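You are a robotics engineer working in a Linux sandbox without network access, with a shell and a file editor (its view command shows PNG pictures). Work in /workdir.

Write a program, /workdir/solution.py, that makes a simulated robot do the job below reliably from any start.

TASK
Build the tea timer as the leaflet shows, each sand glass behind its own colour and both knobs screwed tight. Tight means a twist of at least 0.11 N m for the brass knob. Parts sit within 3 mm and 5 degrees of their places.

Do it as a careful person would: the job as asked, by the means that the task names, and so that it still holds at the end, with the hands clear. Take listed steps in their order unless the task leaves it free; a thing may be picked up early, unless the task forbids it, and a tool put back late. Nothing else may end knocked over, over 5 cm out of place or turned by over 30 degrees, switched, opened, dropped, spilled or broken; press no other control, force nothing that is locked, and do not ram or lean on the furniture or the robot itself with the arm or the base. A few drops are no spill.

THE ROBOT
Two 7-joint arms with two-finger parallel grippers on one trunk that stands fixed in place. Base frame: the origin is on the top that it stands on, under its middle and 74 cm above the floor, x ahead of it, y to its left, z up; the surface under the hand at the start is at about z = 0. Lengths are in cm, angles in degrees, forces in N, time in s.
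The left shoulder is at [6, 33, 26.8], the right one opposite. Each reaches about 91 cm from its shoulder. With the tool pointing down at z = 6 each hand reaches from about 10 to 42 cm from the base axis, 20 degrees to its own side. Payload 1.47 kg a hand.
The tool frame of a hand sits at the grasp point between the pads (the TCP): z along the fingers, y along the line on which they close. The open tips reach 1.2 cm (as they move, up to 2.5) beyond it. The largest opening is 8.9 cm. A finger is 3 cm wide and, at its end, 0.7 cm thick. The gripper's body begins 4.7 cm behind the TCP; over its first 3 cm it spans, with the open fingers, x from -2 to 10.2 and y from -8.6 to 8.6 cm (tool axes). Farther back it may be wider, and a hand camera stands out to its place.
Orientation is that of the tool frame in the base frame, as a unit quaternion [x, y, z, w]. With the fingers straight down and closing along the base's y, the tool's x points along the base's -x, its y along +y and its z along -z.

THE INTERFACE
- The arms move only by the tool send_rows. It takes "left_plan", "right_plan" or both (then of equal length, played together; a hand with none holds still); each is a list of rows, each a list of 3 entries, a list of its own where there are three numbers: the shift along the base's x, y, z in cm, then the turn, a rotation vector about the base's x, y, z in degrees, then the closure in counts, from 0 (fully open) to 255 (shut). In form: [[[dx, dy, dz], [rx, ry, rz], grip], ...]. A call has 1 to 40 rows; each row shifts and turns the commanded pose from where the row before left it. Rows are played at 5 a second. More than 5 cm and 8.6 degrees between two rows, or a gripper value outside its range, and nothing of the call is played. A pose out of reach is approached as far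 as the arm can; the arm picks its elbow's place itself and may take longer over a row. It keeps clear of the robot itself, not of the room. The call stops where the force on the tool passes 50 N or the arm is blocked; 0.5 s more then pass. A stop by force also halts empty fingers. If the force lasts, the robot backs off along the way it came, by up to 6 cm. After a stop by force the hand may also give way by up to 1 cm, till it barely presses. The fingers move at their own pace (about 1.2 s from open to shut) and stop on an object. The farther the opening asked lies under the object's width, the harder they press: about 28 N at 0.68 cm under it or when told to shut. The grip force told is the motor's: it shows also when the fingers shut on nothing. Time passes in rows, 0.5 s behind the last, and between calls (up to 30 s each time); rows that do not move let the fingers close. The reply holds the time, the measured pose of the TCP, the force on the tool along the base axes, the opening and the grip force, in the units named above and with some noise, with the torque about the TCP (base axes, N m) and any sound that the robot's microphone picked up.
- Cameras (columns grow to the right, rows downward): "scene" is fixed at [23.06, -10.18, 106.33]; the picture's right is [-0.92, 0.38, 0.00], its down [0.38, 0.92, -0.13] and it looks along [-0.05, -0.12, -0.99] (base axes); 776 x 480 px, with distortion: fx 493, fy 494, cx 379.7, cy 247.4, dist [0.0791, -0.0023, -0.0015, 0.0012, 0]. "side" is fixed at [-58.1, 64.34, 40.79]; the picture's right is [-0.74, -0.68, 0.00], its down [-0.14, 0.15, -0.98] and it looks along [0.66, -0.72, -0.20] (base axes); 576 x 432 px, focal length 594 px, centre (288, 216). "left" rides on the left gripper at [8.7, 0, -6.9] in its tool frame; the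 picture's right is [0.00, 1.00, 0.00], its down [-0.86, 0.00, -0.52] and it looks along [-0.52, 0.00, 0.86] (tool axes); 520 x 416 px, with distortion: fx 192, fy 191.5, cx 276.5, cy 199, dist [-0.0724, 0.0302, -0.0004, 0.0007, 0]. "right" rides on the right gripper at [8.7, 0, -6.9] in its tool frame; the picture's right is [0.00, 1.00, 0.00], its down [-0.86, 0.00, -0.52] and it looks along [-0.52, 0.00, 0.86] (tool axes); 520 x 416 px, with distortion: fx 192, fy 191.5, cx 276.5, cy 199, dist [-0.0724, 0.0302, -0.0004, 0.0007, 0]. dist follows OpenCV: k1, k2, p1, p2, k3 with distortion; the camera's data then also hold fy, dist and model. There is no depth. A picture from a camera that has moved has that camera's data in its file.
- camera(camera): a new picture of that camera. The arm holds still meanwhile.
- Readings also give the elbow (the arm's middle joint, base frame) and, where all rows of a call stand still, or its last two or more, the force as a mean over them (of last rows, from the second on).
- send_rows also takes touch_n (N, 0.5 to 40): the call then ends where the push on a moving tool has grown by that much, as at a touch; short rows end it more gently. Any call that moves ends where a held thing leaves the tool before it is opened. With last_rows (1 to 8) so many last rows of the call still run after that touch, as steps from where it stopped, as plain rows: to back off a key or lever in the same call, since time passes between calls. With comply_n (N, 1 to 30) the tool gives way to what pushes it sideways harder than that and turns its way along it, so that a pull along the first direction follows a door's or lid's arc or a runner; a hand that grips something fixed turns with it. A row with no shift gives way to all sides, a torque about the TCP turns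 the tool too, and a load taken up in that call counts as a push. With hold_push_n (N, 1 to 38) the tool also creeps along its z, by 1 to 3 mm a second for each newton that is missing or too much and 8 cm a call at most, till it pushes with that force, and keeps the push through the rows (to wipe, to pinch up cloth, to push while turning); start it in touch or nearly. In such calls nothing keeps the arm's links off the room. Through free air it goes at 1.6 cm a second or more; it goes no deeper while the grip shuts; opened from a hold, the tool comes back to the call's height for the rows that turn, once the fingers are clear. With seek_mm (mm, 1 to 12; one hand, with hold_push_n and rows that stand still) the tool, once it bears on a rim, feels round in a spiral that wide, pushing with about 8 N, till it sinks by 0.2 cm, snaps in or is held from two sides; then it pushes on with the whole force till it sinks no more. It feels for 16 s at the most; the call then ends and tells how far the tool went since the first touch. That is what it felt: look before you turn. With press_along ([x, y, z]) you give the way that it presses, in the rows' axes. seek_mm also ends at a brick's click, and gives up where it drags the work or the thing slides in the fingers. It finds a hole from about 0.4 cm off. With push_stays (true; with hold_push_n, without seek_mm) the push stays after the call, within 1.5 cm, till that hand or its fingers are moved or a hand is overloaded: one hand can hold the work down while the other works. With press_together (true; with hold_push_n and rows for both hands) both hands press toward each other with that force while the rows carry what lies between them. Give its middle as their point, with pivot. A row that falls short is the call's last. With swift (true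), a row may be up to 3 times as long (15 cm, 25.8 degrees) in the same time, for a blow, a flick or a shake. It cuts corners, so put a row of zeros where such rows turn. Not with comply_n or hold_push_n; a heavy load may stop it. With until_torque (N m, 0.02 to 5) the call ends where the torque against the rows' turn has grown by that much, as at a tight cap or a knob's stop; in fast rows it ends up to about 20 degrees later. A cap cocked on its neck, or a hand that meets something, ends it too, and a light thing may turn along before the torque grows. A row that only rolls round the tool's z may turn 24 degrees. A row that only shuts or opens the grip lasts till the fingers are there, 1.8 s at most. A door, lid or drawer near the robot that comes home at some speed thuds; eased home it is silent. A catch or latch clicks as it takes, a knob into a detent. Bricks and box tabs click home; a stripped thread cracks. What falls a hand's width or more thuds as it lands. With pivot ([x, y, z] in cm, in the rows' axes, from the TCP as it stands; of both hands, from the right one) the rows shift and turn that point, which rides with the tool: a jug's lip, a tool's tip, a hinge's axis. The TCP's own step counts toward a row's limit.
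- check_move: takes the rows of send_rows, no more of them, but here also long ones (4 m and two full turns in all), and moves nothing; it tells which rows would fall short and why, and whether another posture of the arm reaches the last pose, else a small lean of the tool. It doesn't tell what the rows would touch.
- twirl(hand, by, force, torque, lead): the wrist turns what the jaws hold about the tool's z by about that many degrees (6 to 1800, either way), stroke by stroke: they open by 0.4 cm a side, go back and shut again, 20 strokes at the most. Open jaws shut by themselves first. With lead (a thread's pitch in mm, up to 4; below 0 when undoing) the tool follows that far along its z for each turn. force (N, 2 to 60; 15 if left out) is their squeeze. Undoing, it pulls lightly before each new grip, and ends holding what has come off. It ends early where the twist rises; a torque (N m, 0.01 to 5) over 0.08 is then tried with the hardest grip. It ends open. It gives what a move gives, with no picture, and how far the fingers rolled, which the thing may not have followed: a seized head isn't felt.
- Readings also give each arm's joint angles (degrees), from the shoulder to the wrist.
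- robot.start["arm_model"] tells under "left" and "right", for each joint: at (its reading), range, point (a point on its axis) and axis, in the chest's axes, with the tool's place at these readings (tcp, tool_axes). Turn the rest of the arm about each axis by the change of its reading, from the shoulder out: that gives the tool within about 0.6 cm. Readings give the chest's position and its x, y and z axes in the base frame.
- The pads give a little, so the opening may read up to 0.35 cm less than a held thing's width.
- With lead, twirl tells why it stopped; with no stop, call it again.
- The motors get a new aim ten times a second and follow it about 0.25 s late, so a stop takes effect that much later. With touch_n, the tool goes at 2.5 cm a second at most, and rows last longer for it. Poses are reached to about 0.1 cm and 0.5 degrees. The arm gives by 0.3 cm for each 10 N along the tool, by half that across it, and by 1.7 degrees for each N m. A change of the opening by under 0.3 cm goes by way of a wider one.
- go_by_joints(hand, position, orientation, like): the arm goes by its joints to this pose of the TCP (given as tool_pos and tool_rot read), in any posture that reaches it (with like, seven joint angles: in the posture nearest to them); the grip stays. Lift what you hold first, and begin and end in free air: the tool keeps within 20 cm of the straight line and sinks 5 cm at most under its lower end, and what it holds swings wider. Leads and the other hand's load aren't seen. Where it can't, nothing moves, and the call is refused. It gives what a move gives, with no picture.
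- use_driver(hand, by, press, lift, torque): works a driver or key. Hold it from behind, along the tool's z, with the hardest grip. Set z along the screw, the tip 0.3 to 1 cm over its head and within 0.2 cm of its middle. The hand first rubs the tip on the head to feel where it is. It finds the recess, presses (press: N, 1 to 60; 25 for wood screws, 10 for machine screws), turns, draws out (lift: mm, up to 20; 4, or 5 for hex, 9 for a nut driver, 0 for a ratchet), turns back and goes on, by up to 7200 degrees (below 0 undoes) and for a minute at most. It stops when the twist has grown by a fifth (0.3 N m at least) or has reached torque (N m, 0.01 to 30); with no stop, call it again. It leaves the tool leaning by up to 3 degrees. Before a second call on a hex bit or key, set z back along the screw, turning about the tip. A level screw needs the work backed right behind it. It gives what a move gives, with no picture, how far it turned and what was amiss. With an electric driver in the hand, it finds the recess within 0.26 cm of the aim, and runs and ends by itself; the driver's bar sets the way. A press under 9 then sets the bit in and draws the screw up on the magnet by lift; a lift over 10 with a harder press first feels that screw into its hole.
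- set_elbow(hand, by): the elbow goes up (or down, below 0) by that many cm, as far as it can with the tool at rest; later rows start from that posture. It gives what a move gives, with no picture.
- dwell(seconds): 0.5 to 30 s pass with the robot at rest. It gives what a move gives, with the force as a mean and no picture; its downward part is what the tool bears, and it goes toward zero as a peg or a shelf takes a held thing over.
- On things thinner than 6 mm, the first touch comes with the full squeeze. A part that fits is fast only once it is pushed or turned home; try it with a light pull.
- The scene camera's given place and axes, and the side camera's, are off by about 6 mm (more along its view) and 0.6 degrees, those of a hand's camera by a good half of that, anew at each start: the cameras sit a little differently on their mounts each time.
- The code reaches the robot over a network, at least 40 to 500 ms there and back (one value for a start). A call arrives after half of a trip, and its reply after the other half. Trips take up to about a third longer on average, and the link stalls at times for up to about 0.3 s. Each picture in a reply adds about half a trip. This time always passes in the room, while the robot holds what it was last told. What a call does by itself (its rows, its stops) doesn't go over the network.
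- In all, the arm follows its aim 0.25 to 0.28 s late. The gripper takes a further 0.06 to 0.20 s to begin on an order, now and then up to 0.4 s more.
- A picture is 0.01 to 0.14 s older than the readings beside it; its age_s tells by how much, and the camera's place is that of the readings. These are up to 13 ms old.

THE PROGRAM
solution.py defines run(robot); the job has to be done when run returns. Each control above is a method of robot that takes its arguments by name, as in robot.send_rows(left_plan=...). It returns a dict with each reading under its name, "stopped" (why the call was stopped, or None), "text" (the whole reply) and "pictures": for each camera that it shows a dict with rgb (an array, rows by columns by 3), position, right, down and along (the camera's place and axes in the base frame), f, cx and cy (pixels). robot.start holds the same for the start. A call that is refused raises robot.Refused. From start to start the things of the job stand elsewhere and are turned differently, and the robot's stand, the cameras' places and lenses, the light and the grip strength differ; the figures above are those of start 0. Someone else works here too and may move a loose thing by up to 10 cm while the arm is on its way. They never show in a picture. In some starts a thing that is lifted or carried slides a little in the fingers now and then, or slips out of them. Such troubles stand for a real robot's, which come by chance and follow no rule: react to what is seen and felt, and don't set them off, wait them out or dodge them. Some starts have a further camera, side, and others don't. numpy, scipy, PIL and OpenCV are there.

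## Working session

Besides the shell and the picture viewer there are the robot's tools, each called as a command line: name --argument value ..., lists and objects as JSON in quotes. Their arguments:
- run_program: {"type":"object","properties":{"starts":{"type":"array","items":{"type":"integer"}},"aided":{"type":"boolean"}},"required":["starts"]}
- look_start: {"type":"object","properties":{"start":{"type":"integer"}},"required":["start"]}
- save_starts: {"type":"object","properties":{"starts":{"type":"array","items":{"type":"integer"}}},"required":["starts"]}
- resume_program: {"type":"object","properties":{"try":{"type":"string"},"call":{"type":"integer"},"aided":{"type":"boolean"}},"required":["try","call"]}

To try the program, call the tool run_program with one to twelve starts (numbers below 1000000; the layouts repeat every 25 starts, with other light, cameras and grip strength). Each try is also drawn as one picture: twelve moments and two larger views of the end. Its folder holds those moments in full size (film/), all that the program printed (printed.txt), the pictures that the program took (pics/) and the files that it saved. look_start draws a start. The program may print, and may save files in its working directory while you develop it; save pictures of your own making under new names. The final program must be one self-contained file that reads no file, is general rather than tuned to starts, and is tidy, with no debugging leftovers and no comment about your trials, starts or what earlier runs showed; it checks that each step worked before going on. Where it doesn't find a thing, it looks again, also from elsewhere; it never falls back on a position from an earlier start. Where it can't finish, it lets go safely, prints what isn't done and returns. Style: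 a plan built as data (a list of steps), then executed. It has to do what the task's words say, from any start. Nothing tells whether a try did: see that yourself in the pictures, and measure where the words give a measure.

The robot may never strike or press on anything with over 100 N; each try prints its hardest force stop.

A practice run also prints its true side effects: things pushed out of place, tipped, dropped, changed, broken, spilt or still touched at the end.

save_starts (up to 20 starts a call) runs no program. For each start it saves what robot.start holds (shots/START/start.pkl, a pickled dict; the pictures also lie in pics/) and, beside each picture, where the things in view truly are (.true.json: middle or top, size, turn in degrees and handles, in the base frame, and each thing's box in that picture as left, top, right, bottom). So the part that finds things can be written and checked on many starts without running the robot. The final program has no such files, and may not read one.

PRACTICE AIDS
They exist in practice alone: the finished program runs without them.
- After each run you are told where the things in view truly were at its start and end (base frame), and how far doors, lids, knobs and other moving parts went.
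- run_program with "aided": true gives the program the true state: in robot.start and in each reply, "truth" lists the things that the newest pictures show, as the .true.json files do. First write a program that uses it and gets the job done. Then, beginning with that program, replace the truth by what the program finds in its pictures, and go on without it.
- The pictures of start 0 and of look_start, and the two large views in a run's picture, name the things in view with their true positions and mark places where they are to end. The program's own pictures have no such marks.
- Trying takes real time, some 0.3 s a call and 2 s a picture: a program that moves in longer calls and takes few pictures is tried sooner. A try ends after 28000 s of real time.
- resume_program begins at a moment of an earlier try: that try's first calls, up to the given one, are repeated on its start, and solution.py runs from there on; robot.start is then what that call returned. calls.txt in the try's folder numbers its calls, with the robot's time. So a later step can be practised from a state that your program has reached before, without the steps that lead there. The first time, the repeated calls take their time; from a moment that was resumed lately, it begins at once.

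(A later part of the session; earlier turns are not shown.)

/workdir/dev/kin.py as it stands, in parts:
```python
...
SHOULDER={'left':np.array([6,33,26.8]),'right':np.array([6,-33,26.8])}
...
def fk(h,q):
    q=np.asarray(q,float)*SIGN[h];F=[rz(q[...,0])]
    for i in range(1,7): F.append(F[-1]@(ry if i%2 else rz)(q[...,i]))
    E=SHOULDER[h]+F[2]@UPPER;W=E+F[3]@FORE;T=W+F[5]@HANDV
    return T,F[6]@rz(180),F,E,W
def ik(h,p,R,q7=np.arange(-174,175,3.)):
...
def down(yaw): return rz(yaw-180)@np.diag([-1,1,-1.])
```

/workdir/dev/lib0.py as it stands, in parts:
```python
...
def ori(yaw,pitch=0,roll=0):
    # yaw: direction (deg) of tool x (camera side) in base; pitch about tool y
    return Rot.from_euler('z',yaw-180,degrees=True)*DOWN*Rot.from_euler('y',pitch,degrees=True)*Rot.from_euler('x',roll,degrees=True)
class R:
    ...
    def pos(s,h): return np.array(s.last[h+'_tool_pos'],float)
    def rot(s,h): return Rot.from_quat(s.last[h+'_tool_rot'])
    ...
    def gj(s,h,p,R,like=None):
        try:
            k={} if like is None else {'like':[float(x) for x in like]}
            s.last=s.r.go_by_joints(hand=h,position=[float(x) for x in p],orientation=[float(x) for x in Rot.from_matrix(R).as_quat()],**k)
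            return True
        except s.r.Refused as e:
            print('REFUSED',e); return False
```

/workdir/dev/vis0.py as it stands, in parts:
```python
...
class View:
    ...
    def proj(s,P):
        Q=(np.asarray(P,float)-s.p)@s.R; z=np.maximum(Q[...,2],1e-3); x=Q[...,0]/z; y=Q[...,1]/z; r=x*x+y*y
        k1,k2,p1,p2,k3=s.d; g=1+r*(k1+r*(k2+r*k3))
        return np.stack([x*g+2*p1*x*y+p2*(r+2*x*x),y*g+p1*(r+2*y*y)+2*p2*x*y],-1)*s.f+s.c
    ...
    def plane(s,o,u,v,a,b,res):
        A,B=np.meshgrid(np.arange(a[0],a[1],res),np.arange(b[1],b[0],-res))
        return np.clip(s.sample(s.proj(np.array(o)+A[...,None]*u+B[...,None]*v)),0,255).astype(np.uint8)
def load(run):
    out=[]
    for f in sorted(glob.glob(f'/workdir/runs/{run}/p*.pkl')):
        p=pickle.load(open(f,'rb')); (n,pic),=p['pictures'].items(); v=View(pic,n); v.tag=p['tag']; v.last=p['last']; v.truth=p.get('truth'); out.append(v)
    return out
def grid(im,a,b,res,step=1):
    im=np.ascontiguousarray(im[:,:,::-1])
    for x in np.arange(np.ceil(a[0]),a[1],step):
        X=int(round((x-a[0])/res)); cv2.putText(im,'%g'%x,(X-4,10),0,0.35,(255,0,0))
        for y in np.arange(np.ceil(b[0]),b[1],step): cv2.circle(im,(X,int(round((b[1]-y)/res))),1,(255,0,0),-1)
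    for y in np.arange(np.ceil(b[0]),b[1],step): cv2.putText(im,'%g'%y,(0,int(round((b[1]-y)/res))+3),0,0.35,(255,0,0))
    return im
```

```bash
cd /workdir/runs/007_start20; grep -v name printed.txt | cut -c1-100 | awk '/tries/{n=0;print;next} /dn/{n++; if(n<=7)print;next} {e++; if(e<14) print}' ; python3 - <<'E'
import sys;sys.path.insert(0,'/workdir/dev')
from vis0 import *
V=load('007_start20')
g=lambda t:[v.rgb[:,:,::-1] for v in V if v.tag==t]
up=lambda i,x0,y0,w,h,k:cv2.resize(i[y0:y0+h,x0:x0+w],None,fx=k,fy=k,interpolation=cv2.INTER_CUBIC)
r2=np.hstack([up(i,211,130,130,210,2) for i in g('spindle_ins')+g('spindle_in')+g('knob_ins')+g('knob_in')])
r3=np.hstack([up(i,211,30,130,310,2) for i in g('spindle_done')+g('bar_shut')+g('bar_over')+g('bar_ins')+g('bar_in')])
cv2.imwrite('/workdir/pics/a.png',np.vstack([r2,r3]))
for v in V:
    if v.tag.startswith('spindle') or v.tag.startswith('bar'): print(v.tag,v.last['right_tool_pos'],[(t['centre'],t['tilt']) for t in v.truth if t['name'] in('spindle',) or (t['name']=='top bar' and 'bar' in v.tag)],[t['centre'] for t in v.truth if 'base' in t['name']])
E
```

```text
   err [ 0.04 -0.01 -0.05] [-0.19 -0.18  0.25]
   err [-0.03 -0.    0.03] [-0.08 -0.22 -0.37]
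   err [ 0.02  0.12 -0.06] [0.12 0.32 0.14]
   err [ 0.05 -0.02 -0.03] [-0.08 -0.22 -0.37]
   err [-0.01  0.02  0.05] [0.22 0.28 0.14]
  dn [21.6  -9.05 11.98] [-0.06  0.   -0.27] True [-0.3, -1.0, 0.2]
  dn [21.81 -9.16 11.88] [ 0.06 -0.01 -0.25] True [0.2, 0.2, 0.4]
  dn [21.73 -9.02 11.97] [ 0.08 -0.04 -0.11] True [-0.2, -0.7, -0.1]
  dn [21.78 -8.97 11.98] [-0.01  0.03 -0.18] True [0.2, 0.4, 0.6]
  dn [21.5  -9.13 11.96] [-0.05 -0.08 -0.32] True [-0.5, -0.1, 1.8]
  dn [21.75 -9.17 11.81] [ 0.03 -0.02 -0.5 ] True [1.4, -0.3, -0.2]
  dn [21.73 -9.27 11.18] [ 0.01 -0.09 -0.98] True [0.1, 0.9, 1.2]
glass tries 6
   err [-0.03  0.02 -0.  ] [-0.04  0.16  0.23]
   err [ 0.07 -0.05  0.05] [-0.1   0.06 -0.28]
   err [ 0.05 -0.04 -0.08] [-0.1   0.06 -0.28]
   err [0.01 0.09 0.02] [ 0.48 -0.31  0.23]
   err [-0.1  -0.   -0.01] [-0.1   0.06  0.13]
  dn [ 23.33 -12.72  12.02] [ 0.03 -0.04 -0.17] True [-0.3, -0.4, 0.9]
  dn [ 23.44 -12.63  11.23] [-0.01  0.08 -0.94] True [0.0, -0.3, 1.1]
glass tries 1
   err [-0.    0.12 -0.  ] [ 0.08 -0.24  0.05]
   err [-0.01 -0.07  0.06] [-0.32 -0.    0.05]
   err [ 0.06  0.07 -0.05] [0.4  0.25 0.05]
  dn [ 25.22 -16.34  11.86] [ 0.1  -0.09 -0.42] True [-1.1, -0.6, 0.6]
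  dn [ 25.18 -16.25  11.92] [-0.04 -0.05 -0.25] True [-0.3, 0.1, 1.1]
  dn [ 25.19 -16.13  11.92] [ 0.02  0.09 -0.23] True [0.0, 0.9, 0.0]
  dn [ 25.06 -16.16  11.92] [ 0.04  0.04 -0.28] True [0.2, -0.5, 0.4]
  dn [ 25.04 -16.3   11.84] [ 0.03 -0.04 -0.37] True [0.1, -1.1, 0.1]
  dn [ 25.13 -16.39  11.14] [ 0.   -0.02 -1.11] True [-1.0, 0.4, 0.7]
glass tries 5
  dn [19.89 -5.31 21.06] [-0.03  0.16 -0.48] True [-0.3, -0.8, 0.0]
  dn [20.08 -5.42 20.98] [ 0.01  0.01 -0.44] True [-0.4, -0.9, 0.0]
  dn [19.97 -5.35 20.96] [-0.01  0.02 -0.64] True [0.2, 0.0, 0.2]
  dn [19.88 -5.25 20.9 ] [ 0.    0.1  -0.53] True [0.5, -0.8, -0.2]
  dn [19.79 -5.4  19.99] [-0.01  0.06 -1.54] True [2.0, 0.9, 0.3]
  dn [19.92 -5.48 17.34] [ 0.04  0.1  -4.05] True [2.6, -2.0, 0.0]
  dn [20.01 -5.59 10.53] [ -0.05   0.01 -10.94] True [0.3, -1.0, 0.7]
spindle tries 6
  dn [ 26.87 -19.93  12.52] [ 0.01 -0.02 -8.92] True [-0.5, 0.2, -1.1]
  dn [ 26.89 -19.92  20.1 ] [-0.08  0.07 -1.31] True [-0.6, -0.3, 0.6]
  dn [ 26.94 -19.69  20.08] [ 0.02  0.03 -1.42] True [-0.4, 0.4, -1.3]
  dn [ 26.84 -19.82  14.25] [-0.01 -0.09 -7.27] True [0.1, -1.2, -0.7]
  dn [ 26.76 -19.92  13.53] [ 0.01  0.03 -8.01] True [0.4, -0.7, 0.1]
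  dn [ 26.77 -19.99  20.89] [-0.03 -0.02 -0.55] True [-0.1, -0.3, 0.7]
  dn [ 26.97 -19.94  20.96] [ 0.01  0.03 -0.53] True [0.4, -0.4, 1.3]
spindle tries 18
  dn [ 23.47 -12.54  14.9 ] [-0.02  0.13 -0.42] True [0.1, 0.3, 0.6]
  dn [ 23.58 -12.64  14.91] [ 0.01  0.09 -0.37] True [-0.3, 0.4, 1.5]
  dn [ 23.46 -12.46  14.88] [ 0.07  0.08 -0.43] True [-0.2, -1.2, 0.3]
  dn [ 23.47 -12.52  14.88] [ 0.17  0.01 -0.39] True [0.5, -1.1, 1.6]
  dn [ 23.29 -12.61  14.87] [ 0.01  0.06 -0.36] True [0.1, 0.1, 0.8]
  dn [ 23.31 -12.79  14.88] [-0.04 -0.1  -0.36] True [1.0, -0.2, 0.1]
  dn [ 23.51 -12.71  14.85] [ 0.02  0.09 -0.48] True [-0.7, -1.0, 0.3]
bar tries 18
  dn [19.97 -5.38 15.4 ] [ 0.05  0.09 -0.4 ] True [-0.2, -1.2, -0.5]
knob tries 0
spindle_hover [36.84, -30.41, 14.36] [([37.0, -30.5, 5.2], 0), ([37.0, -42.5, 5.2], 0)] [[22.9, -13.0, 6.3]]
spindle_at [37.0, -30.5, 9.44] [([37.0, -30.5, 5.2], 0), ([37.0, -42.5, 5.2], 0)] [[22.9, -13.0, 6.3]]
spindle_shut [37.01, -30.5, 9.45] [([37.0, -30.5, 5.2], 0), ([37.0, -42.5, 5.2], 0)] [[22.9, -13.0, 6.3]]
spindle_lift [36.98, -30.54, 12.46] [([37.0, -30.5, 8.3], 0), ([37.0, -42.5, 5.2], 0)] [[22.9, -13.0, 6.3]]
spindle_over [19.9, -5.45, 25.04] [([19.9, -5.4, 20.8], 1), ([37.0, -42.5, 5.2], 0)] [[22.9, -13.0, 6.3]]
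spindle_ins [19.92, -5.47, 21.54] [([19.9, -5.5, 17.3], 1), ([37.0, -42.5, 5.2], 0)] [[22.9, -13.0, 6.3]]
spindle_in [20.01, -5.59, 10.53] [([20.0, -5.6, 6.5], 0), ([37.0, -42.5, 5.2], 0)] [[22.9, -13.0, 6.3]]
spindle_done [20.11, -5.37, 24.98] [([20.0, -5.6, 6.5], 0), ([37.0, -42.5, 5.2], 0)] [[22.9, -13.0, 6.3]]
spindle_hover [37.14, -42.44, 14.33] [([20.0, -5.6, 6.5], 0), ([37.0, -42.5, 5.2], 0)] [[22.9, -13.0, 6.3]]
spindle_at [37.04, -42.52, 9.39] [([20.0, -5.6, 6.5], 0), ([37.0, -42.5, 5.2], 0)] [[22.9, -13.0, 6.3]]
spindle_shut [37.04, -42.52, 9.39] [([20.0, -5.6, 6.5], 0), ([37.0, -42.5, 5.2], 0)] [[22.9, -13.0, 6.3]]
spindle_lift [36.98, -42.42, 12.56] [([20.0, -5.6, 6.5], 0), ([37.0, -42.4, 8.4], 0)] [[22.9, -13.0, 6.3]]
spindle_over [26.82, -19.87, 24.98] [([20.0, -5.6, 6.5], 0), ([26.9, -19.9, 20.8], 0)] [[22.9, -13.0, 6.3]]
spindle_ins [26.86, -19.91, 21.44] [([20.0, -5.6, 6.5], 0), ([26.9, -19.9, 17.3], 0)] [[22.9, -13.0, 6.3]]
spindle_in [27.14, -20.05, 20.74] [([20.0, -5.7, 6.5], 0), ([27.2, -20.1, 16.9], 1)] [[22.8, -13.2, 6.3]]
spindle_done [26.89, -19.84, 25.08] [([20.0, -5.7, 6.5], 0), ([30.8, -23.4, 2.5], 100)] [[22.8, -13.2, 6.3]]
bar_hover [25.04, -36.51, 9.33] [([25.0, -36.5, 2.5], 0), ([20.0, -5.7, 6.5], 0), ([30.8, -23.4, 2.5], 100)] [[22.8, -13.2, 6.3]]
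bar_at [24.99, -36.53, 4.44] [([25.0, -36.5, 2.5], 0), ([20.0, -5.7, 6.5], 0), ([30.8, -23.4, 2.5], 100)] [[22.8, -13.2, 6.3]]
bar_shut [25.0, -36.53, 4.45] [([25.0, -36.5, 2.5], 0), ([20.0, -5.7, 6.5], 0), ([30.8, -23.4, 2.5], 100)] [[22.8, -13.2, 6.3]]
bar_lift [25.03, -36.47, 7.37] [([25.0, -36.4, 5.4], 0), ([20.0, -5.7, 6.5], 0), ([30.8, -23.4, 2.5], 100)] [[22.8, -13.2, 6.3]]
bar_over [23.41, -12.77, 24.99] [([23.4, -12.8, 23.0], 0), ([20.0, -5.7, 6.5], 0), ([30.8, -23.4, 2.5], 100)] [[22.8, -13.2, 6.3]]
bar_ins [23.49, -12.67, 15.32] [([23.5, -12.6, 13.4], 1), ([20.0, -5.7, 6.5], 0), ([30.8, -23.4, 2.5], 100)] [[22.8, -13.2, 6.3]]
bar_in [23.7, -12.72, 14.81] [([23.7, -12.7, 13.0], 0), ([20.0, -5.7, 6.5], 0), ([30.8, -23.4, 2.5], 100)] [[22.8, -13.2, 6.3]]
bar_done [23.34, -12.63, 24.99] [([29.3, -10.2, 0.4], 180), ([20.0, -5.7, 6.5], 0), ([30.8, -23.5, 2.5], 100)] [[22.8, -13.2, 6.3]]
```

View /workdir/pics/a.png

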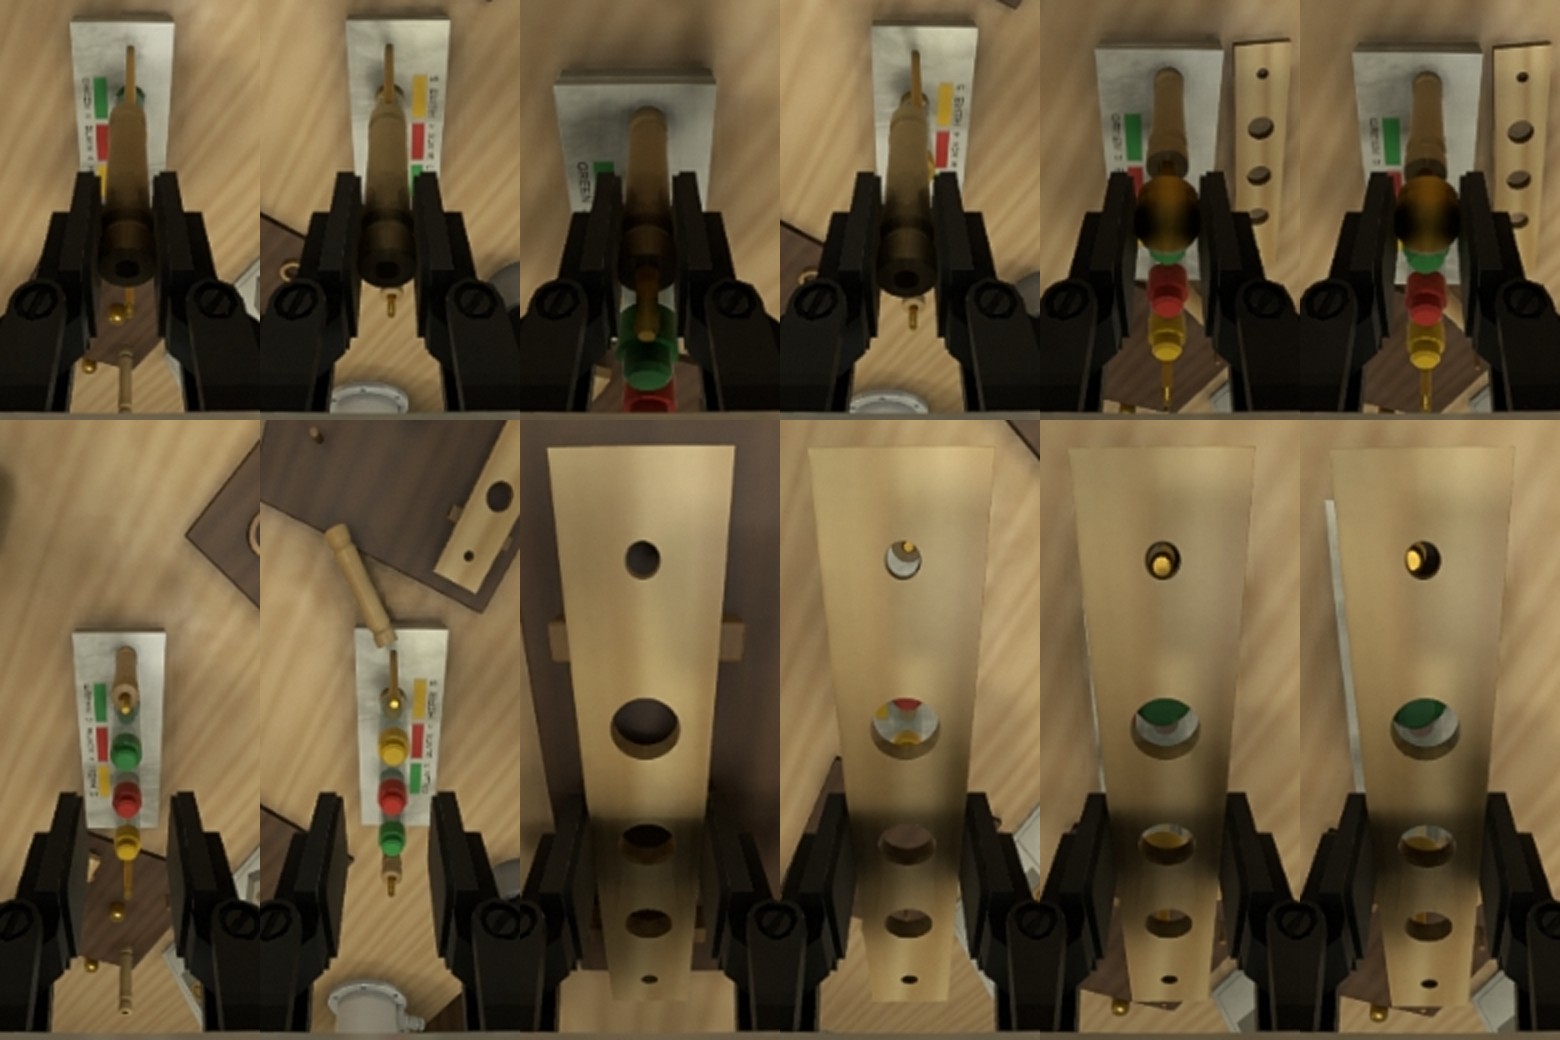

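```bash
cd /workdir; cat > dev/exp5.py <<'E'
np.set_printoptions(precision=2,suppress=True,linewidth=150)
def best(h,p,R,ref=0):
    Q=ik(h,np.array(p,float),R); w=np.array([0,0.5,1,0,1,0,0])
    return Q[np.argmin((((Q-ref)*w)**2).sum(1))]
def run(robot):
    r=R(robot);h='right';log=[]
    r.gj('left',[30,30,32],down(150),best('left',[30,30,32],down(150)))
    p=np.array([30,-20,22.]);r.gj(h,p,down(90),best(h,p,down(90)));cmd=np.zeros(6)
    def S(rows,tag,**k):
        nonlocal cmd
        r.last=robot.send_rows(right_plan=[[list(map(float,d[:3])),list(map(float,d[3:])),0] for d in rows],**k);cmd=cmd+np.sum(rows,0)
        log.append((tag,cmd.copy(),np.r_[r.pos(h)-p,(r.rot(h)*ori(90).inv()).as_rotvec(degrees=True)],np.array(r.last[h+'_joint angles'])))
    e=np.eye(6)
    S([0*e[0]]*3,'zero');S([0*e[0]]*10,'zero')
    for s in (1,-1):
        for i in range(10): S([s*.03*e[0]],'x')
    S([0*e[0]]*10,'zero')
    for s in (1,-1):
        for i in range(8): S([s*.1*e[5]],'rz')
    for s in (1,-1,1,-1): S([s*.5*e[0]]*2,'X')
    for s in (1,-1,1,-1): S([s*.5*e[1]]*2,'Y')
    for s in (1,1,-1,-1,-1,1,-1): S([s*.5*e[2]]*2,'Z')
    for s in (1,-1,-1): S([s*.1*e[2]]*10,'Zs')
    for s in (1,-1,-1): S([s*.25*e[2]]*4,'Zt',touch_n=4)
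    S([0*e[0]]*10,'zero')
    pickle.dump(log,open('log.pkl','wb'))
E
cat dev/lib0.py dev/kin.py dev/exp5.py > solution.py
```

```text
(no output)
```

run_program --starts '[20]' --aided true

```text
start 20: the program ran to its end; ended at 81 s after 63 calls; force stops 0; side effects: none; picture: runs/008_start20/film.png
truly, at the start (base frame, cm): timer base middle [22.9, -13.0, 6.3], turned -65.0 degrees; green sand glass middle [25.5, 6.6, 6.0], turned 166.0 degrees; red sand glass middle [34.6, 10.1, 6.0], turned 166.0 degrees; yellow sand glass middle [28.2, 17.3, 6.0], turned 166.0 degrees; top bar middle [25.0, -36.5, 2.5], turned -90.0 degrees; spindle middle [37.0, -30.5, 5.2], turned -180.0 degrees; spindle middle [37.0, -42.5, 5.2], turned -180.0 degrees; brass knob middle [32.4, -35.0, 1.9], turned 86.0 degrees; brass knob middle [34.4, -48.7, 1.0], turned 114.0 degrees; tea timer leaflet middle [52.4, -21.7, 13.3], turned -90.0 degrees; sand glass board middle [30.2, 11.1, 0.9], turned -104.0 degrees; spindle board middle [31.0, -36.5, 1.5], turned -90.0 degrees
truly, at the end (base frame, cm): timer base middle [22.9, -13.0, 6.3], turned -65.0 degrees; green sand glass middle [25.5, 6.6, 6.0], turned 166.0 degrees; red sand glass middle [34.6, 10.1, 6.0], turned 166.0 degrees; yellow sand glass middle [28.2, 17.3, 6.0], turned 166.0 degrees; top bar middle [25.0, -36.5, 2.5], turned -90.0 degrees; spindle middle [37.0, -30.5, 5.2], turned -180.0 degrees; spindle middle [37.0, -42.5, 5.2], turned -180.0 degrees; brass knob middle [32.4, -35.0, 1.9], turned 86.0 degrees; brass knob middle [34.4, -48.7, 1.0], turned 114.0 degrees; tea timer leaflet middle [52.4, -21.7, 13.3], turned -90.0 degrees; spindle board middle [31.0, -36.5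, 1.5], turned -90.0 degrees; sand glass board middle [30.2, 11.1, 0.9], turned -104.0 degrees
```

```bash
cd /workdir/runs/008_start20; python3 - <<'E'
import pickle,numpy as np
L=pickle.load(open('log.pkl','rb'));q0=L[0][3];print(q0)
f=lambda a,k:' '.join('%4d'%round(x*k) for x in a)
for t,c,m,q in L: print('%4s'%t,f(c[[0,1,2,5]],100),'|',f((m-c),100),'|',f(q-q0,10))
E
```

```text
[ 25.6 -40.4   2.4 152.7   1.7  67.6 -63.2]
zero    0    0    0    0 |    0   -2   -1    0    0  -16 |    0    0    0    0    0    0    0
zero    0    0    0    0 |    0   -2   -1    0    0  -16 |    0    0    0    0    0    0    0
   x    3    0    0    0 |   -3   -2   -1    0    0  -16 |    0    0    0    0    0    0    0
   x    6    0    0    0 |   -6   -2   -1    0    0  -16 |    0    0    0    0    0    0    0
   x    9    0    0    0 |   -2   -9   -3    0    0  -16 |   -1    2   -1   -1    0    0   -1
   x   12    0    0    0 |    1    2   -1    0    0  -16 |   -1    4    0   -2    0   -1    0
   x   15    0    0    0 |   -2    1    0    0    0  -16 |   -1    4    0   -2    0   -1    0
   x   18    0    0    0 |   -5    1   -1    0    0  -16 |   -1    4    0   -2    0   -1    0
   x   21    0    0    0 |    2   -5   -4    0    0  -16 |   -1    5   -1   -3   -1   -2   -1
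   x   24    0    0    0 |    4    6   -3    0    0  -16 |   -1    8    0   -4    0   -3    0
   x   27    0    0    0 |    1    6   -2    0    0  -16 |   -1    7    0   -4    0   -3    0
   x   30    0    0    0 |   -2    6   -2    0    0  -16 |   -1    7    0   -4    0   -3    0
   x   27    0    0    0 |    1    6   -2    0    0  -16 |   -1    7    0   -4    0   -3   -1
   x   24    0    0    0 |    4    6   -2    0    0  -16 |   -1    7    0   -4    0   -3   -1
   x   21    0    0    0 |   -4   10   -2    0    0  -16 |    0    6    1   -3    0   -2    1
   x   18    0    0    0 |   -1    9   -2    0    0  -16 |    0    6    1   -3    0   -2    1
   x   15    0    0    0 |    2    9   -2    0    0  -16 |    0    6    1   -3    0   -2    1
   x   12    0    0    0 |   -8    6   -2    0    0  -16 |    0    2    1   -1    1   -1    1
   x    9    0    0    0 |   -6    6   -4    0    0  -16 |    0    3    1   -1    1   -1    1
   x    6    0    0    0 |   -2    6   -3    0    0  -16 |    0    3    1   -1    1   -1    1
   x    3    0    0    0 |    0    6   -3    0    0  -16 |    0    3    1   -1    1   -1    1
   x    0    0    0    0 |   -1   -4   -2    0    0  -16 |    0    0    0    0    0    0    0
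zero    0    0    0    0 |   -1   -4   -3    0    0  -16 |    0    1    0    0    0    0    0
  rz    0    0    0   10 |   -2   -4   -3    0    0  -26 |    0    1    0    0    0    0    0
  rz    0    0    0   20 |   -2   -4   -3    0    0  -36 |    0    1    0    0    0    0    0
  rz    0    0    0   30 |    4    7   -5    0    0   19 |    1    3    0   -1    0   -1   -3
  rz    0    0    0   40 |    4    7   -4    0    0    0 |    1    3    0   -1    0   -1   -3
  rz    0    0    0   50 |    4    7   -4    0    0  -10 |    1    3    0   -1    0   -1   -3
  rz    0    0    0   60 |   -6   12    8    0    0  -20 |    2    1    1   -1    1    1   -2
  rz    0    0    0   70 |   -1   -5   -3    0    0  -30 |    1    1   -1    0   -1    0   -4
  rz    0    0    0   80 |    0   -4   -2    0    0    9 |    2    0   -2    0   -1    0   -8
  rz    0    0    0   70 |   -1   -4   -3    0    0   19 |    2    1   -2    0   -1    0   -8
  rz    0    0    0   60 |    0   -4    8    0    0  -20 |    1    0   -1   -1   -1    1   -4
  rz    0    0    0   50 |    0   -4    7    0    0  -10 |    1    0   -1   -1   -1    1   -4
  rz    0    0    0   40 |    0   -4    7    0    0    0 |    1    0   -1   -1   -1    1   -4
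  rz    0    0    0   30 |    0   -4    7    0    0   10 |    1    0   -1   -1   -1    1   -4
  rz    0    0    0   20 |    0   -4    7    0    0   20 |    1    0   -1   -1   -1    1   -4
  rz    0    0    0   10 |    0   -4    7    0    0  -18 |    0    0    0   -1    0    1    1
  rz    0    0    0    0 |    0   -4    7    0    0   -8 |    0    0    0   -1    0    1    0
   X  100    0    0    0 |   -3    3   -6    0    0   -8 |   -3   22   -4  -12   -3   -9   -5
   X    0    0    0    0 |    0   -5   -4    0  -16    0 |    0    0    0    1   -1   -1    0
   X  100    0    0    0 |    6   -4   -5   16    0   -8 |   -4   24   -6  -13   -4  -10   -6
   X    0    0    0    0 |    2   -4    4    0  -16   -8 |    0    0   -1   -1   -1    1    1
   Y    0  100    0    0 |   -5    1    1    0    0    0 |    7   11   11   -7    7   -4   13
   Y    0    0    0    0 |    1   -2   -1   16    0   -8 |    1    0   -1    0    0    0    1
   Y    0  100    0    0 |    0    0    9    0    0    0 |    7   12   10   -8    6   -3   13
   Y    0    0    0    0 |   -2   -2   -3   16    0   -8 |    2   -1   -1    1    0    0    1
   Z    0    0  100    0 |   -3   -2    0    8   -8   -8 |    2   -4   -2  -14   -1   18    2
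   Z    0    0  200    0 |    3    9    5    8   -8   -8 |    2   -5   -1  -31   -1   36    3
   Z    0    0  100    0 |    2    5    2    0    0   -8 |    2   -2   -1  -16   -1   19    3
   Z    0    0    0    0 |   -2    4   -2    0    0   -8 |    3    2   -1    0   -1    0    3
   Z    0    0 -100    0 |   -5   -5    3    0    0   -8 |    2    4   -1   14   -1  -17    2
   Z    0    0    0    0 |   -5   -3    9    8   -8   -8 |    3   -2   -2    0   -1    2    2
   Z    0    0 -100    0 |   -4    1   -5    0   16   -8 |    3    5   -2   14   -1  -18    2
  Zs    0    0    0    0 |   -5   -6    3    0  -16   -8 |    3   -1   -2    1   -2    1    2
  Zs    0    0 -100    0 |   -4   -2   -1    0    0   -8 |    3    5   -2   14   -1  -17    2
  Zs    0    0 -200    0 |    2   -7   -4    0    0   -8 |    3   11   -2   27   -1  -38    2
  Zt    0    0 -100    0 |    2   -5    7    8   -8   -8 |    3    5   -3   13   -2  -18    2
  Zt    0    0 -200    0 |   -7    4   -5    0    0   -8 |    4   11   -1   28   -1  -38    4
  Zt    0    0 -300    0 |   -7   -4    3    0    0   -8 |    4   16   -2   41   -1  -56    3
zero    0    0 -300    0 |   -7   -4    4    0    0   -8 |    4   16   -2   40   -1  -56    3
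```

```bash
cd /workdir; cat > dev/sph.py <<'E'
import sys;sys.path.insert(0,'/workdir/dev')
from vis0 import *
from kin import *
def line(a,b,r,n): return [list(np.array(a)+(np.array(b)-a)*t)+[r] for t in np.linspace(0,1,n)]
def spheres(h,q,gap):
    T,R,F,E,W=fk(h,q);S=SHOULDER[h];o=[]
    def add(org,M,L): L=np.array(L,float);o.append(np.c_[org+L[:,:3]@M.T,L[:,3]])
    add(S,np.eye(3),line([0,0,-24],[0,0,0],4.9,6))
    add(S,F[1],line([0,7.5,0],[0,7.5,9],5,3)+line([0,3.5,14],[0,0,19],5,2))
    add(E,F[2],[[-3,0,-5,4.8],[0,0,0,4.8]])
    add(E,F[3],line([0,-6.5,0],[-5,-5.5,7],4.8,3)+line([-7.75,-1.5,12],[-7.75,0,21],4.5,3))
    add(W,F[4],line([0,2,-9],[0,5.5,0],4,3))
    add(W,F[5],[[0,0,0,4.2]]+line([-7.6,0,0],[-7.6,0,8],4.2,3))
    g=gap/2
    add(T,R,[[0,s*2.5,z,3] for s in(-1,1) for z in (-11,-7.5)]+[[-5,s,-9.5,2] for s in(-1,1)]+line([3,0,-11],[7,0,-8.5],1,3)+[[9,0,-7.5,2]]+[[0,s*(g+.6),z,.7] for s in(-1,1) for z in (1.5,0,-1.5)]+[[0,s*(g+1.5),-3,1.2] for s in(-1,1)]+[[0,s*(5+.5*g),-5.5,1.2] for s in(-1,1)])
    return np.vstack(o)
def draw(v):
    im=np.ascontiguousarray(v.rgb[:,:,::-1]).copy()
    for h in ('left','right'):
        if h==v.name: continue
        for s in spheres(h,v.last[h+'_joint angles'],v.last[h+'_finger_gap']):
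            z=(s[:3]-v.p)@v.R[:,2]
            if z>5: cv2.circle(im,tuple(int(x) for x in v.proj(s[:3])),int(s[3]*v.f[0]/z),(0,0,255),1)
    return im
V=load('004_start4');U=load('006_start20')
f=lambda i:cv2.resize(i,(int(i.shape[1]*480/i.shape[0]),480))
r1=np.hstack([f(draw(V[i]))[:,a:b] for i,a,b in ((2,150,600),(8,200,520),(3,100,500),(9,200,560))])
o=np.array([28,-24,22.]);a=(-12,12);b=(-4,20)
r2=np.hstack([grid(U[i].plane(o,np.array([1,0,0]),np.array([0,0,1]),a,b,.047),a,b,.047,2) for i in (0,1,2)])
cv2.imwrite('/workdir/pics/a.png',np.vstack([r1,r2[:,:1530]]))
E
python3 dev/sph.py
```

```text
(no output)
```

View /workdir/pics/a.png

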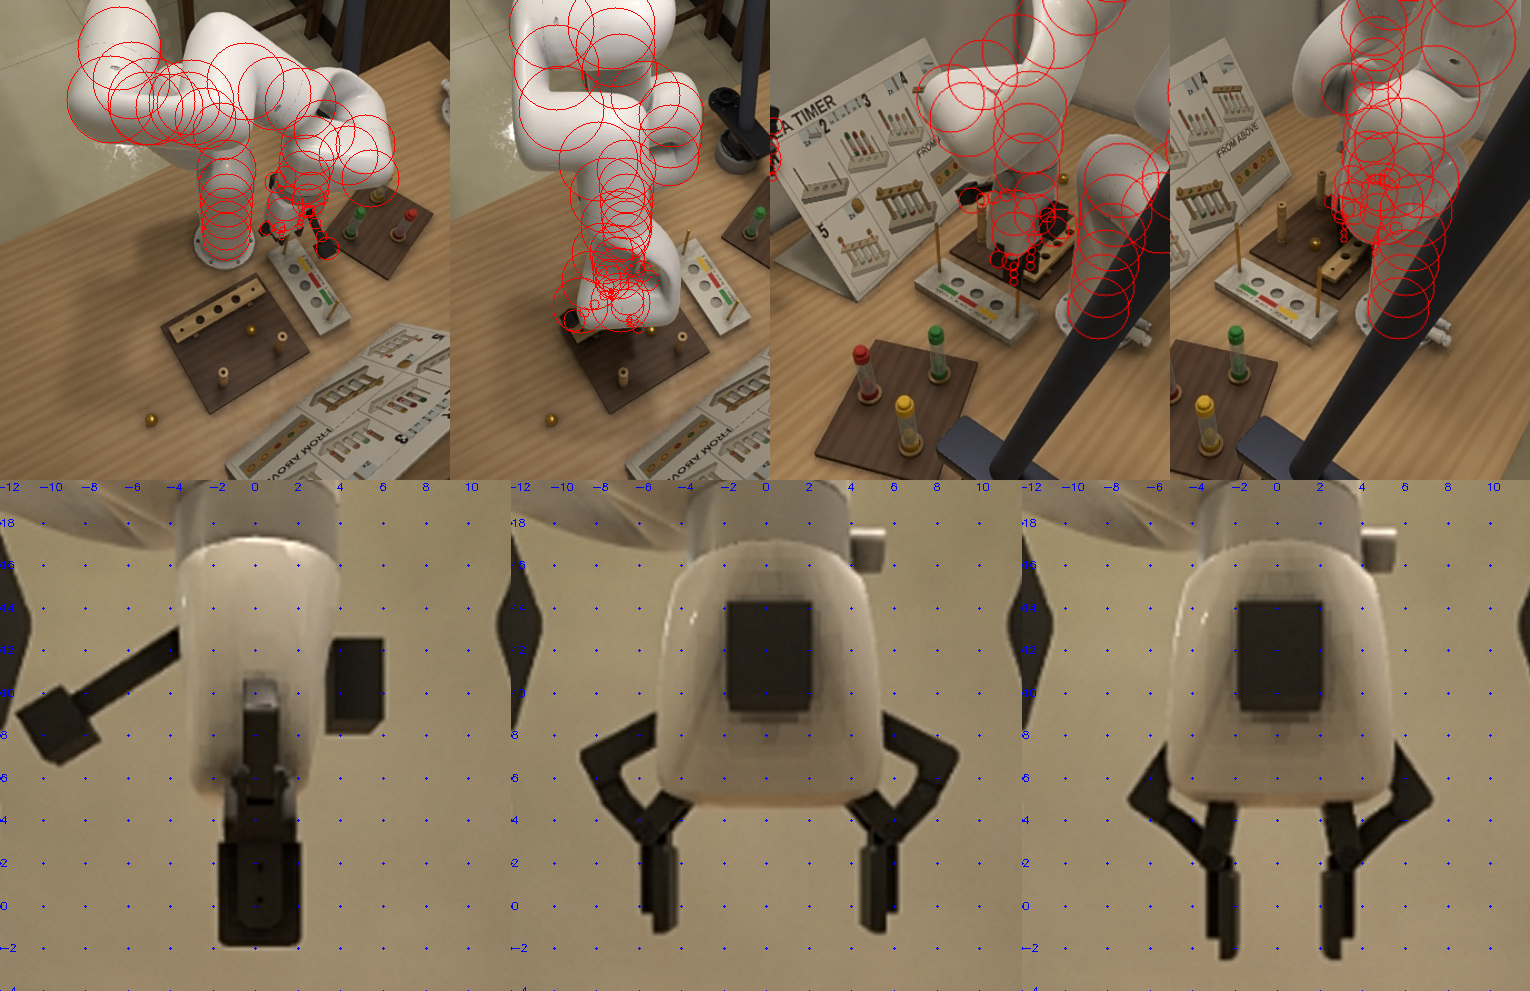

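```bash
mkdir -p /workdir/src; cd /workdir; cat > src/10_geometry.py <<'E'
"""Builds the tea timer: three sand glasses, two spindles, the top bar and two brass knobs.

Lengths are in cm, angles in degrees, forces in N; places are in the robot's base frame.
"""
import math
from collections import namedtuple

import cv2
import numpy as np
from scipy.optimize import least_squares
from scipy.spatial.transform import Rotation

# ---------------------------------------------------------------------------- geometry

X, Y, Z = np.eye(3)


class Trouble(Exception):
    """A step didn't go as it should."""


def rot_z(angle):
    a = np.radians(np.asarray(angle, float))
    m = np.zeros(a.shape + (3, 3))
    m[..., 0, 0] = m[..., 1, 1] = np.cos(a)
    m[..., 1, 0], m[..., 0, 1], m[..., 2, 2] = np.sin(a), -np.sin(a), 1
    return m


def rot_y(angle):
    a = np.radians(np.asarray(angle, float))
    m = np.zeros(a.shape + (3, 3))
    m[..., 0, 0] = m[..., 2, 2] = np.cos(a)
    m[..., 0, 2], m[..., 2, 0], m[..., 1, 1] = np.sin(a), -np.sin(a), 1
    return m


def rot_vec(vector):
    return cv2.Rodrigues(np.radians(np.asarray(vector, float)))[0]


def turn_of(matrix):
    return Rotation.from_matrix(matrix).as_rotvec(degrees=True)


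def wrap(angle):
    return (np.asarray(angle) + 180) % 360 - 180


def norm(vectors):
    return np.linalg.norm(vectors, axis=-1)


def unit(vectors):
    return vectors / np.maximum(norm(vectors), 1e-9)[..., None]


def heading(vector):
    return math.degrees(math.atan2(vector[1], vector[0]))


def pointing_down(yaw):
    """The tool's axes with the fingers down and the camera's side toward this heading."""
    return rot_z(yaw) @ np.diag([1.0, -1.0, -1.0])


class Pose:
    """A place p and axes r; a @ b chains two poses and a(points) maps points."""

    def __init__(self, p=(0, 0, 0), r=None):
        self.p = np.array(p, float)
        self.r = np.eye(3) if r is None else np.array(r, float)

    def __matmul__(self, other):
        return Pose(self(other.p), self.r @ other.r)

    def __call__(self, points):
        return np.asarray(points, float) @ self.r.T + self.p

    def inv(self):
        return Pose(-self.p @ self.r, self.r.T)

    def shifted(self, by):
        return Pose(self.p + by, self.r)

    def at_height(self, z):
        return Pose([self.p[0], self.p[1], z], self.r)

    @property
    def yaw(self):
        return heading(self.r[:, 0])

    @property
    def tilt(self):
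        return math.degrees(math.acos(np.clip(self.r[2, 2], -1, 1)))


def flat_pose(x, y, yaw=0.0, z=0.0):
    return Pose([x, y, z], rot_z(yaw))


Box = namedtuple("Box", "pose half rounding")


def box(pose, middle, half, rounding=0.0):
    return Box(pose @ Pose(middle), np.array(half, float), rounding)


def gap_to_boxes(centres, radii, boxes):
    """The least gap between spheres (on the last axis but one) and some boxes."""
    least = np.full(centres.shape[:-2], 99.0)
    for b in boxes:
        out = np.abs((centres - b.pose.p) @ b.pose.r) - b.half
        gap = norm(np.maximum(out, 0)) + np.minimum(out.max(-1), 0) - b.rounding - radii
        least = np.minimum(least, gap.min(-1))
    return least


def gap_between(centres, radii, others, other_radii):
    """The least gap between two sets of spheres."""
    gap = norm(centres[..., :, None, :] - others[..., None, :, :]) - radii[:, None] - other_radii
    return gap.min((-1, -2))


def beads(start, end, radius, count):
    """A row of spheres, each as x, y, z, radius."""
    return [[*point, radius] for point in np.linspace(start, end, count)]


E
cat > src/20_kinematics.py <<'E'
# ---------------------------------------------------------------------------- the arms' build

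SHOULDER = {"left": np.array([6, 33, 26.8]), "right": np.array([6, -33, 26.8])}
JOINT_SIGN = {"left": np.array([-1, 1, -1, 1, -1, 1, -1.0]), "right": np.ones(7)}
JOINT_MIN = np.array([-175, -116, -175, -3, -175, -95, -175.0])
JOINT_MAX = np.array([175, 118, 175, 181, 175, 178, 175.0])
UPPER_ARM = np.array([5.25, 0, 29.3])
FOREARM = np.array([-7.75, 0, 34.25])
WRIST_TO_TCP = np.array([-7.6, 0, 24.68])

COLUMN = np.array(beads([0, 0, -24], [0, 0, 0], 4.9, 9))
# Spheres round the moving links: (0 shoulder, 1 elbow or 2 wrist; the joint they follow; spheres).
LINKS = [
    (0, 1, np.array(beads([0, 7.5, 0], [0, 7.5, 9], 5, 3) + beads([0, 3.5, 14], [0, 0, 19], 5, 2))),
    (1, 2, np.array(beads([-3, 0, -5], [0, 0, 0], 4.8, 2))),
    (1, 3, np.array(beads([0, -6.5, 0], [-6, -6, 7], 4.8, 3) + beads([-7.75, -1, 11], [-7.75, 0, 21], 4.5, 3))),
    (2, 4, np.array(beads([0, 2, -9], [0, 5.5, 0], 4, 3))),
    (2, 5, np.array([[0, 0, 0, 4.2]] + beads([-7.6, 0, 0], [-7.6, 0, 9.5], 4.1, 4))),
]
LINK_RADII = np.concatenate([spheres[:, 3] for _, _, spheres in LINKS])
SHOULDER_SPHERES, FOREARM_SPHERES, WRIST_SPHERES = slice(0, 5), slice(10, 14), slice(13, None)


def chain(hand, joints):
    """For any array of joint readings: shoulder, elbow, wrist and TCP, and the axes after each joint."""
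    q = np.asarray(joints, float) * JOINT_SIGN[hand]
    axes = [rot_z(q[..., 0])]
    for i in range(1, 7):
        axes.append(axes[-1] @ (rot_y(q[..., i]) if i % 2 else rot_z(q[..., i] + 180 * (i == 6))))
    elbow = SHOULDER[hand] + axes[2] @ UPPER_ARM
    wrist = elbow + axes[3] @ FOREARM
    return [SHOULDER[hand] + 0 * elbow, elbow, wrist, wrist + axes[5] @ WRIST_TO_TCP], axes


def tool_pose(hand, joints):
    points, axes = chain(hand, joints)
    return Pose(points[3], axes[6])


def postures(hand, pose):
    """The joint readings that reach a pose, for every few degrees of the last joint."""
    q7 = np.arange(-168, 169, 6.0)
    r6 = pose.r @ rot_z(-180 - q7)
    seen = np.einsum("nji,nj->ni", r6, SHOULDER[hand] - pose.p + r6 @ WRIST_TO_TCP)
    a, b = norm(UPPER_ARM), norm(FOREARM)
    bend = (norm(seen) ** 2 - a * a - b * b) / (2 * a * b)
    q4 = np.degrees(np.arccos(np.clip(bend, -1, 1)) + math.acos(UPPER_ARM @ FOREARM / (a * b)))
    back = -(FOREARM + rot_y(-q4) @ UPPER_ARM)
    sine = -seen[:, 1] / np.where(np.abs(back[:, 0]) < 1e-6, 1e-6, back[:, 0])
    real = (np.abs(bend) < 1) & (np.abs(sine) <= 1)
    roll = np.degrees(np.arcsin(np.clip(sine, -1, 1)))
    found = []
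    for q5 in (roll, wrap(180 - roll)):
        q6 = wrap(np.degrees(np.arctan2(back[:, 0] * np.cos(np.radians(q5)), back[:, 2])
                             - np.arctan2(seen[:, 0], seen[:, 2])))
        r3 = r6 @ rot_y(-q6) @ rot_z(-q5) @ rot_y(-q4)
        q1 = np.degrees(np.arctan2(r3[:, 1, 2], r3[:, 0, 2]))
        q2 = np.degrees(np.arccos(np.clip(r3[:, 2, 2], -1, 1)))
        q3 = np.degrees(np.arctan2(r3[:, 2, 1], -r3[:, 2, 0]))
        found.append(np.stack([q1, q2, q3, q4, q5, q6, q7], 1)[real])
        found.append(np.stack([wrap(q1 + 180), -q2, wrap(q3 + 180), q4, q5, q6, q7], 1)[real])
    joints = np.vstack(found) * JOINT_SIGN[hand]
    return joints[joint_room(joints) > 0]


def joint_room(joints):
    return np.minimum(joints - JOINT_MIN, JOINT_MAX - joints).min(-1)


def follow(hand, joints, places, turns):
    """Where postures end up when their tools move on to nearby poses with the least joint motion."""
    for _ in range(3):
        points, axes = chain(hand, joints)
        columns = []
        for i, at in enumerate((0, 0, 0, 1, 2, 2, 3)):
            axis = axes[i][:, :, 1 if i % 2 else 2] * JOINT_SIGN[hand][i]
            columns.append(np.hstack([np.cross(axis, points[3] - points[at]), 20 * axis]))
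        jacobian = np.stack(columns, -1)
        miss = np.hstack([places - points[3], 20 * np.radians(turn_of(turns @ axes[6].swapaxes(1, 2)))])
        square = jacobian @ jacobian.swapaxes(1, 2) + 0.05 * np.eye(6)
        joints = joints + np.degrees(jacobian.swapaxes(1, 2) @ np.linalg.solve(square, miss[..., None]))[..., 0]
    return joints, norm(places - chain(hand, joints)[0][3])


def finger_reach(gap):
    """How far the finger tips stand out beyond the TCP at this opening."""
    return float(np.interp(gap, [0, 2, 4, 5.5, 7, 8.9], [2.4, 2.5, 2.4, 2.2, 1.85, 1.2]))


def hand_spheres(gap):
    """Spheres round the gripper and its camera, in the tool's frame."""
    half, tip = gap / 2, finger_reach(gap)
    side = beads([-1.15, half + 0.33, tip - 0.35], [1.15, half + 0.33, tip - 0.35], 0.36, 5)
    for up in (1.4, 2.3, 3.2, 4.1):
        side += beads([-0.9, half + 0.63, tip - up], [0.9, half + 0.63, tip - up], 0.65, 3)
    side += beads([0, half + 1.2, tip - 4.9], [0, 4.4 + 0.75 * half, -3.4 - 0.75 * half], 1.0, 4)
    side += [[0, 2.7, -7, 2.5], [0, 0.9, -7, 2.5], [0, 1.7, -10, 3.1], [0, 0.6, -13, 3.6]]
    side += beads([-4.4, 0.6, -8.5], [-4.4, 0.6, -10.5], 1.5, 2)
    side = np.array(side)
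    camera = beads([4, 0, -11.8], [7.3, 0, -9.7], 1.0, 3) + [[9.3, 0, -8.2, 2.0]]
    return np.vstack([side, side * [1, -1, 1, 1], camera])


def arm_spheres(hand, joints, at_tool):
    """The centres of the links' spheres and of the spheres given in the tool's frame."""
    points, axes = chain(hand, joints)
    links = [points[at][..., None, :] + spheres[:, :3] @ axes[i].swapaxes(-1, -2) for at, i, spheres in LINKS]
    return np.concatenate(links, -2), points[3][..., None, :] + at_tool[:, :3] @ axes[6].swapaxes(-1, -2)


E
cat > dev/t1.py <<'E'
exec(open('/workdir/src/10_geometry.py').read()+open('/workdir/src/20_kinematics.py').read())
np.set_printoptions(precision=2,suppress=True,linewidth=150)
def selfgap(q,gap):
    H=hand_spheres(gap);L,T=arm_spheres('right',q,H)
    a=np.concatenate([L[...,WRIST_SPHERES,:],T],-2);ra=np.r_[LINK_RADII[WRIST_SPHERES],H[:,3]]
    return gap_between(a,ra,COLUMN[:,:3]+SHOULDER['right'],COLUMN[:,3]),gap_between(a,ra,L[...,SHOULDER_SPHERES,:],LINK_RADII[SHOULDER_SPHERES]),gap_between(T,H[:,3],L[...,FOREARM_SPHERES,:],LINK_RADII[FOREARM_SPHERES])
q=np.array([[68.4,-33.7,-14.9,163.5,168.8,-49.8,-128.6]]);P=tool_pose('right',q[0]);print(P.p,P.yaw,selfgap(q,3))
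for a in (-8,-16,-24,-32):
    q,e=follow('right',q,P.p[None],(rot_z(a)@P.r)[None]);print(a,q,e,selfgap(q,3))
q=np.array([[-16.5,-31.7,-11.7,150.1,173.1,-61.3,-114.4]]);P=tool_pose('right',q[0])
for z in (15,10,7,4): q,e=follow('right',q,P.at_height(z).p[None],P.r[None]);print(z,q,e,selfgap(q,5))
print('sim [-11.2, -7.2, -21.4, 161.9, 174.1, -25.1, -118.2]')
for d,s in (([-1,3,0],.7),([-1,6,0],3.6),([-3,6,0],4.2)):
    d=np.array(d)*(1-s/norm(np.array(d)));q2,e=follow('right',q,P.at_height(4).p[None]+d,P.r[None]);print(selfgap(q2,5))
q=np.array([[26.7,-13.3,-16.7,135.1,175.6,-57.8,-78.3]]);P=tool_pose('right',q[0])
for y in range(1,11): q,e=follow('right',q,P.p[None]+2*y*Y,P.r[None])
print(q,'sim [151.5, -32.9, -84.6, 119.9, 144.3, -68.1, -8.1]')
E
python3 dev/t1.py
```

```text
[ 14.96 -24.53  13.02] 11.794959537341851 (array([2.06]), array([6.38]), array([10.01]))
-8 [[  65.55  -33.21  -13.19  163.37  170.11  -49.55 -122.88]] [0.] (array([2.48]), array([6.19]), array([10.04]))
-16 [[  62.71  -32.77  -11.47  163.26  171.41  -49.34 -117.13]] [0.] (array([2.99]), array([6.08]), array([10.08]))
-24 [[  59.89  -32.4    -9.75  163.15  172.68  -49.17 -111.36]] [0.] (array([2.47]), array([6.05]), array([10.11]))
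-32 [[  57.07  -32.08   -8.03  163.06  173.94  -49.03 -105.56]] [0.] (array([1.88]), array([6.1]), array([10.12]))
15 [[ -16.41  -27.04  -12.99  155.63  172.54  -51.12 -114.56]] [0.] (array([5.31]), array([9.]), array([9.86]))
10 [[ -15.93  -19.69  -14.74  159.6   172.4   -39.8  -115.22]] [0.] (array([5.31]), array([10.23]), array([11.18]))
7 [[ -15.33  -13.89  -16.2   161.12  172.96  -32.5  -116.37]] [0.] (array([5.31]), array([10.46]), array([11.93]))
4 [[ -14.39   -7.04  -18.38  161.88  174.89  -24.96 -119.25]] [0.] (array([5.31]), array([10.54]), array([12.64]))
sim [-11.2, -7.2, -21.4, 161.9, 174.1, -25.1, -118.2]
(array([2.99]), array([8.34]), array([12.64]))
(array([3.15]), array([8.51]), array([12.64]))
(array([2.85]), array([8.18]), array([12.64]))
[[ 40.56   4.24   3.23 116.61 179.83 -59.18 -47.21]] sim [151.5, -32.9, -84.6, 119.9, 144.3, -68.1, -8.1]
```

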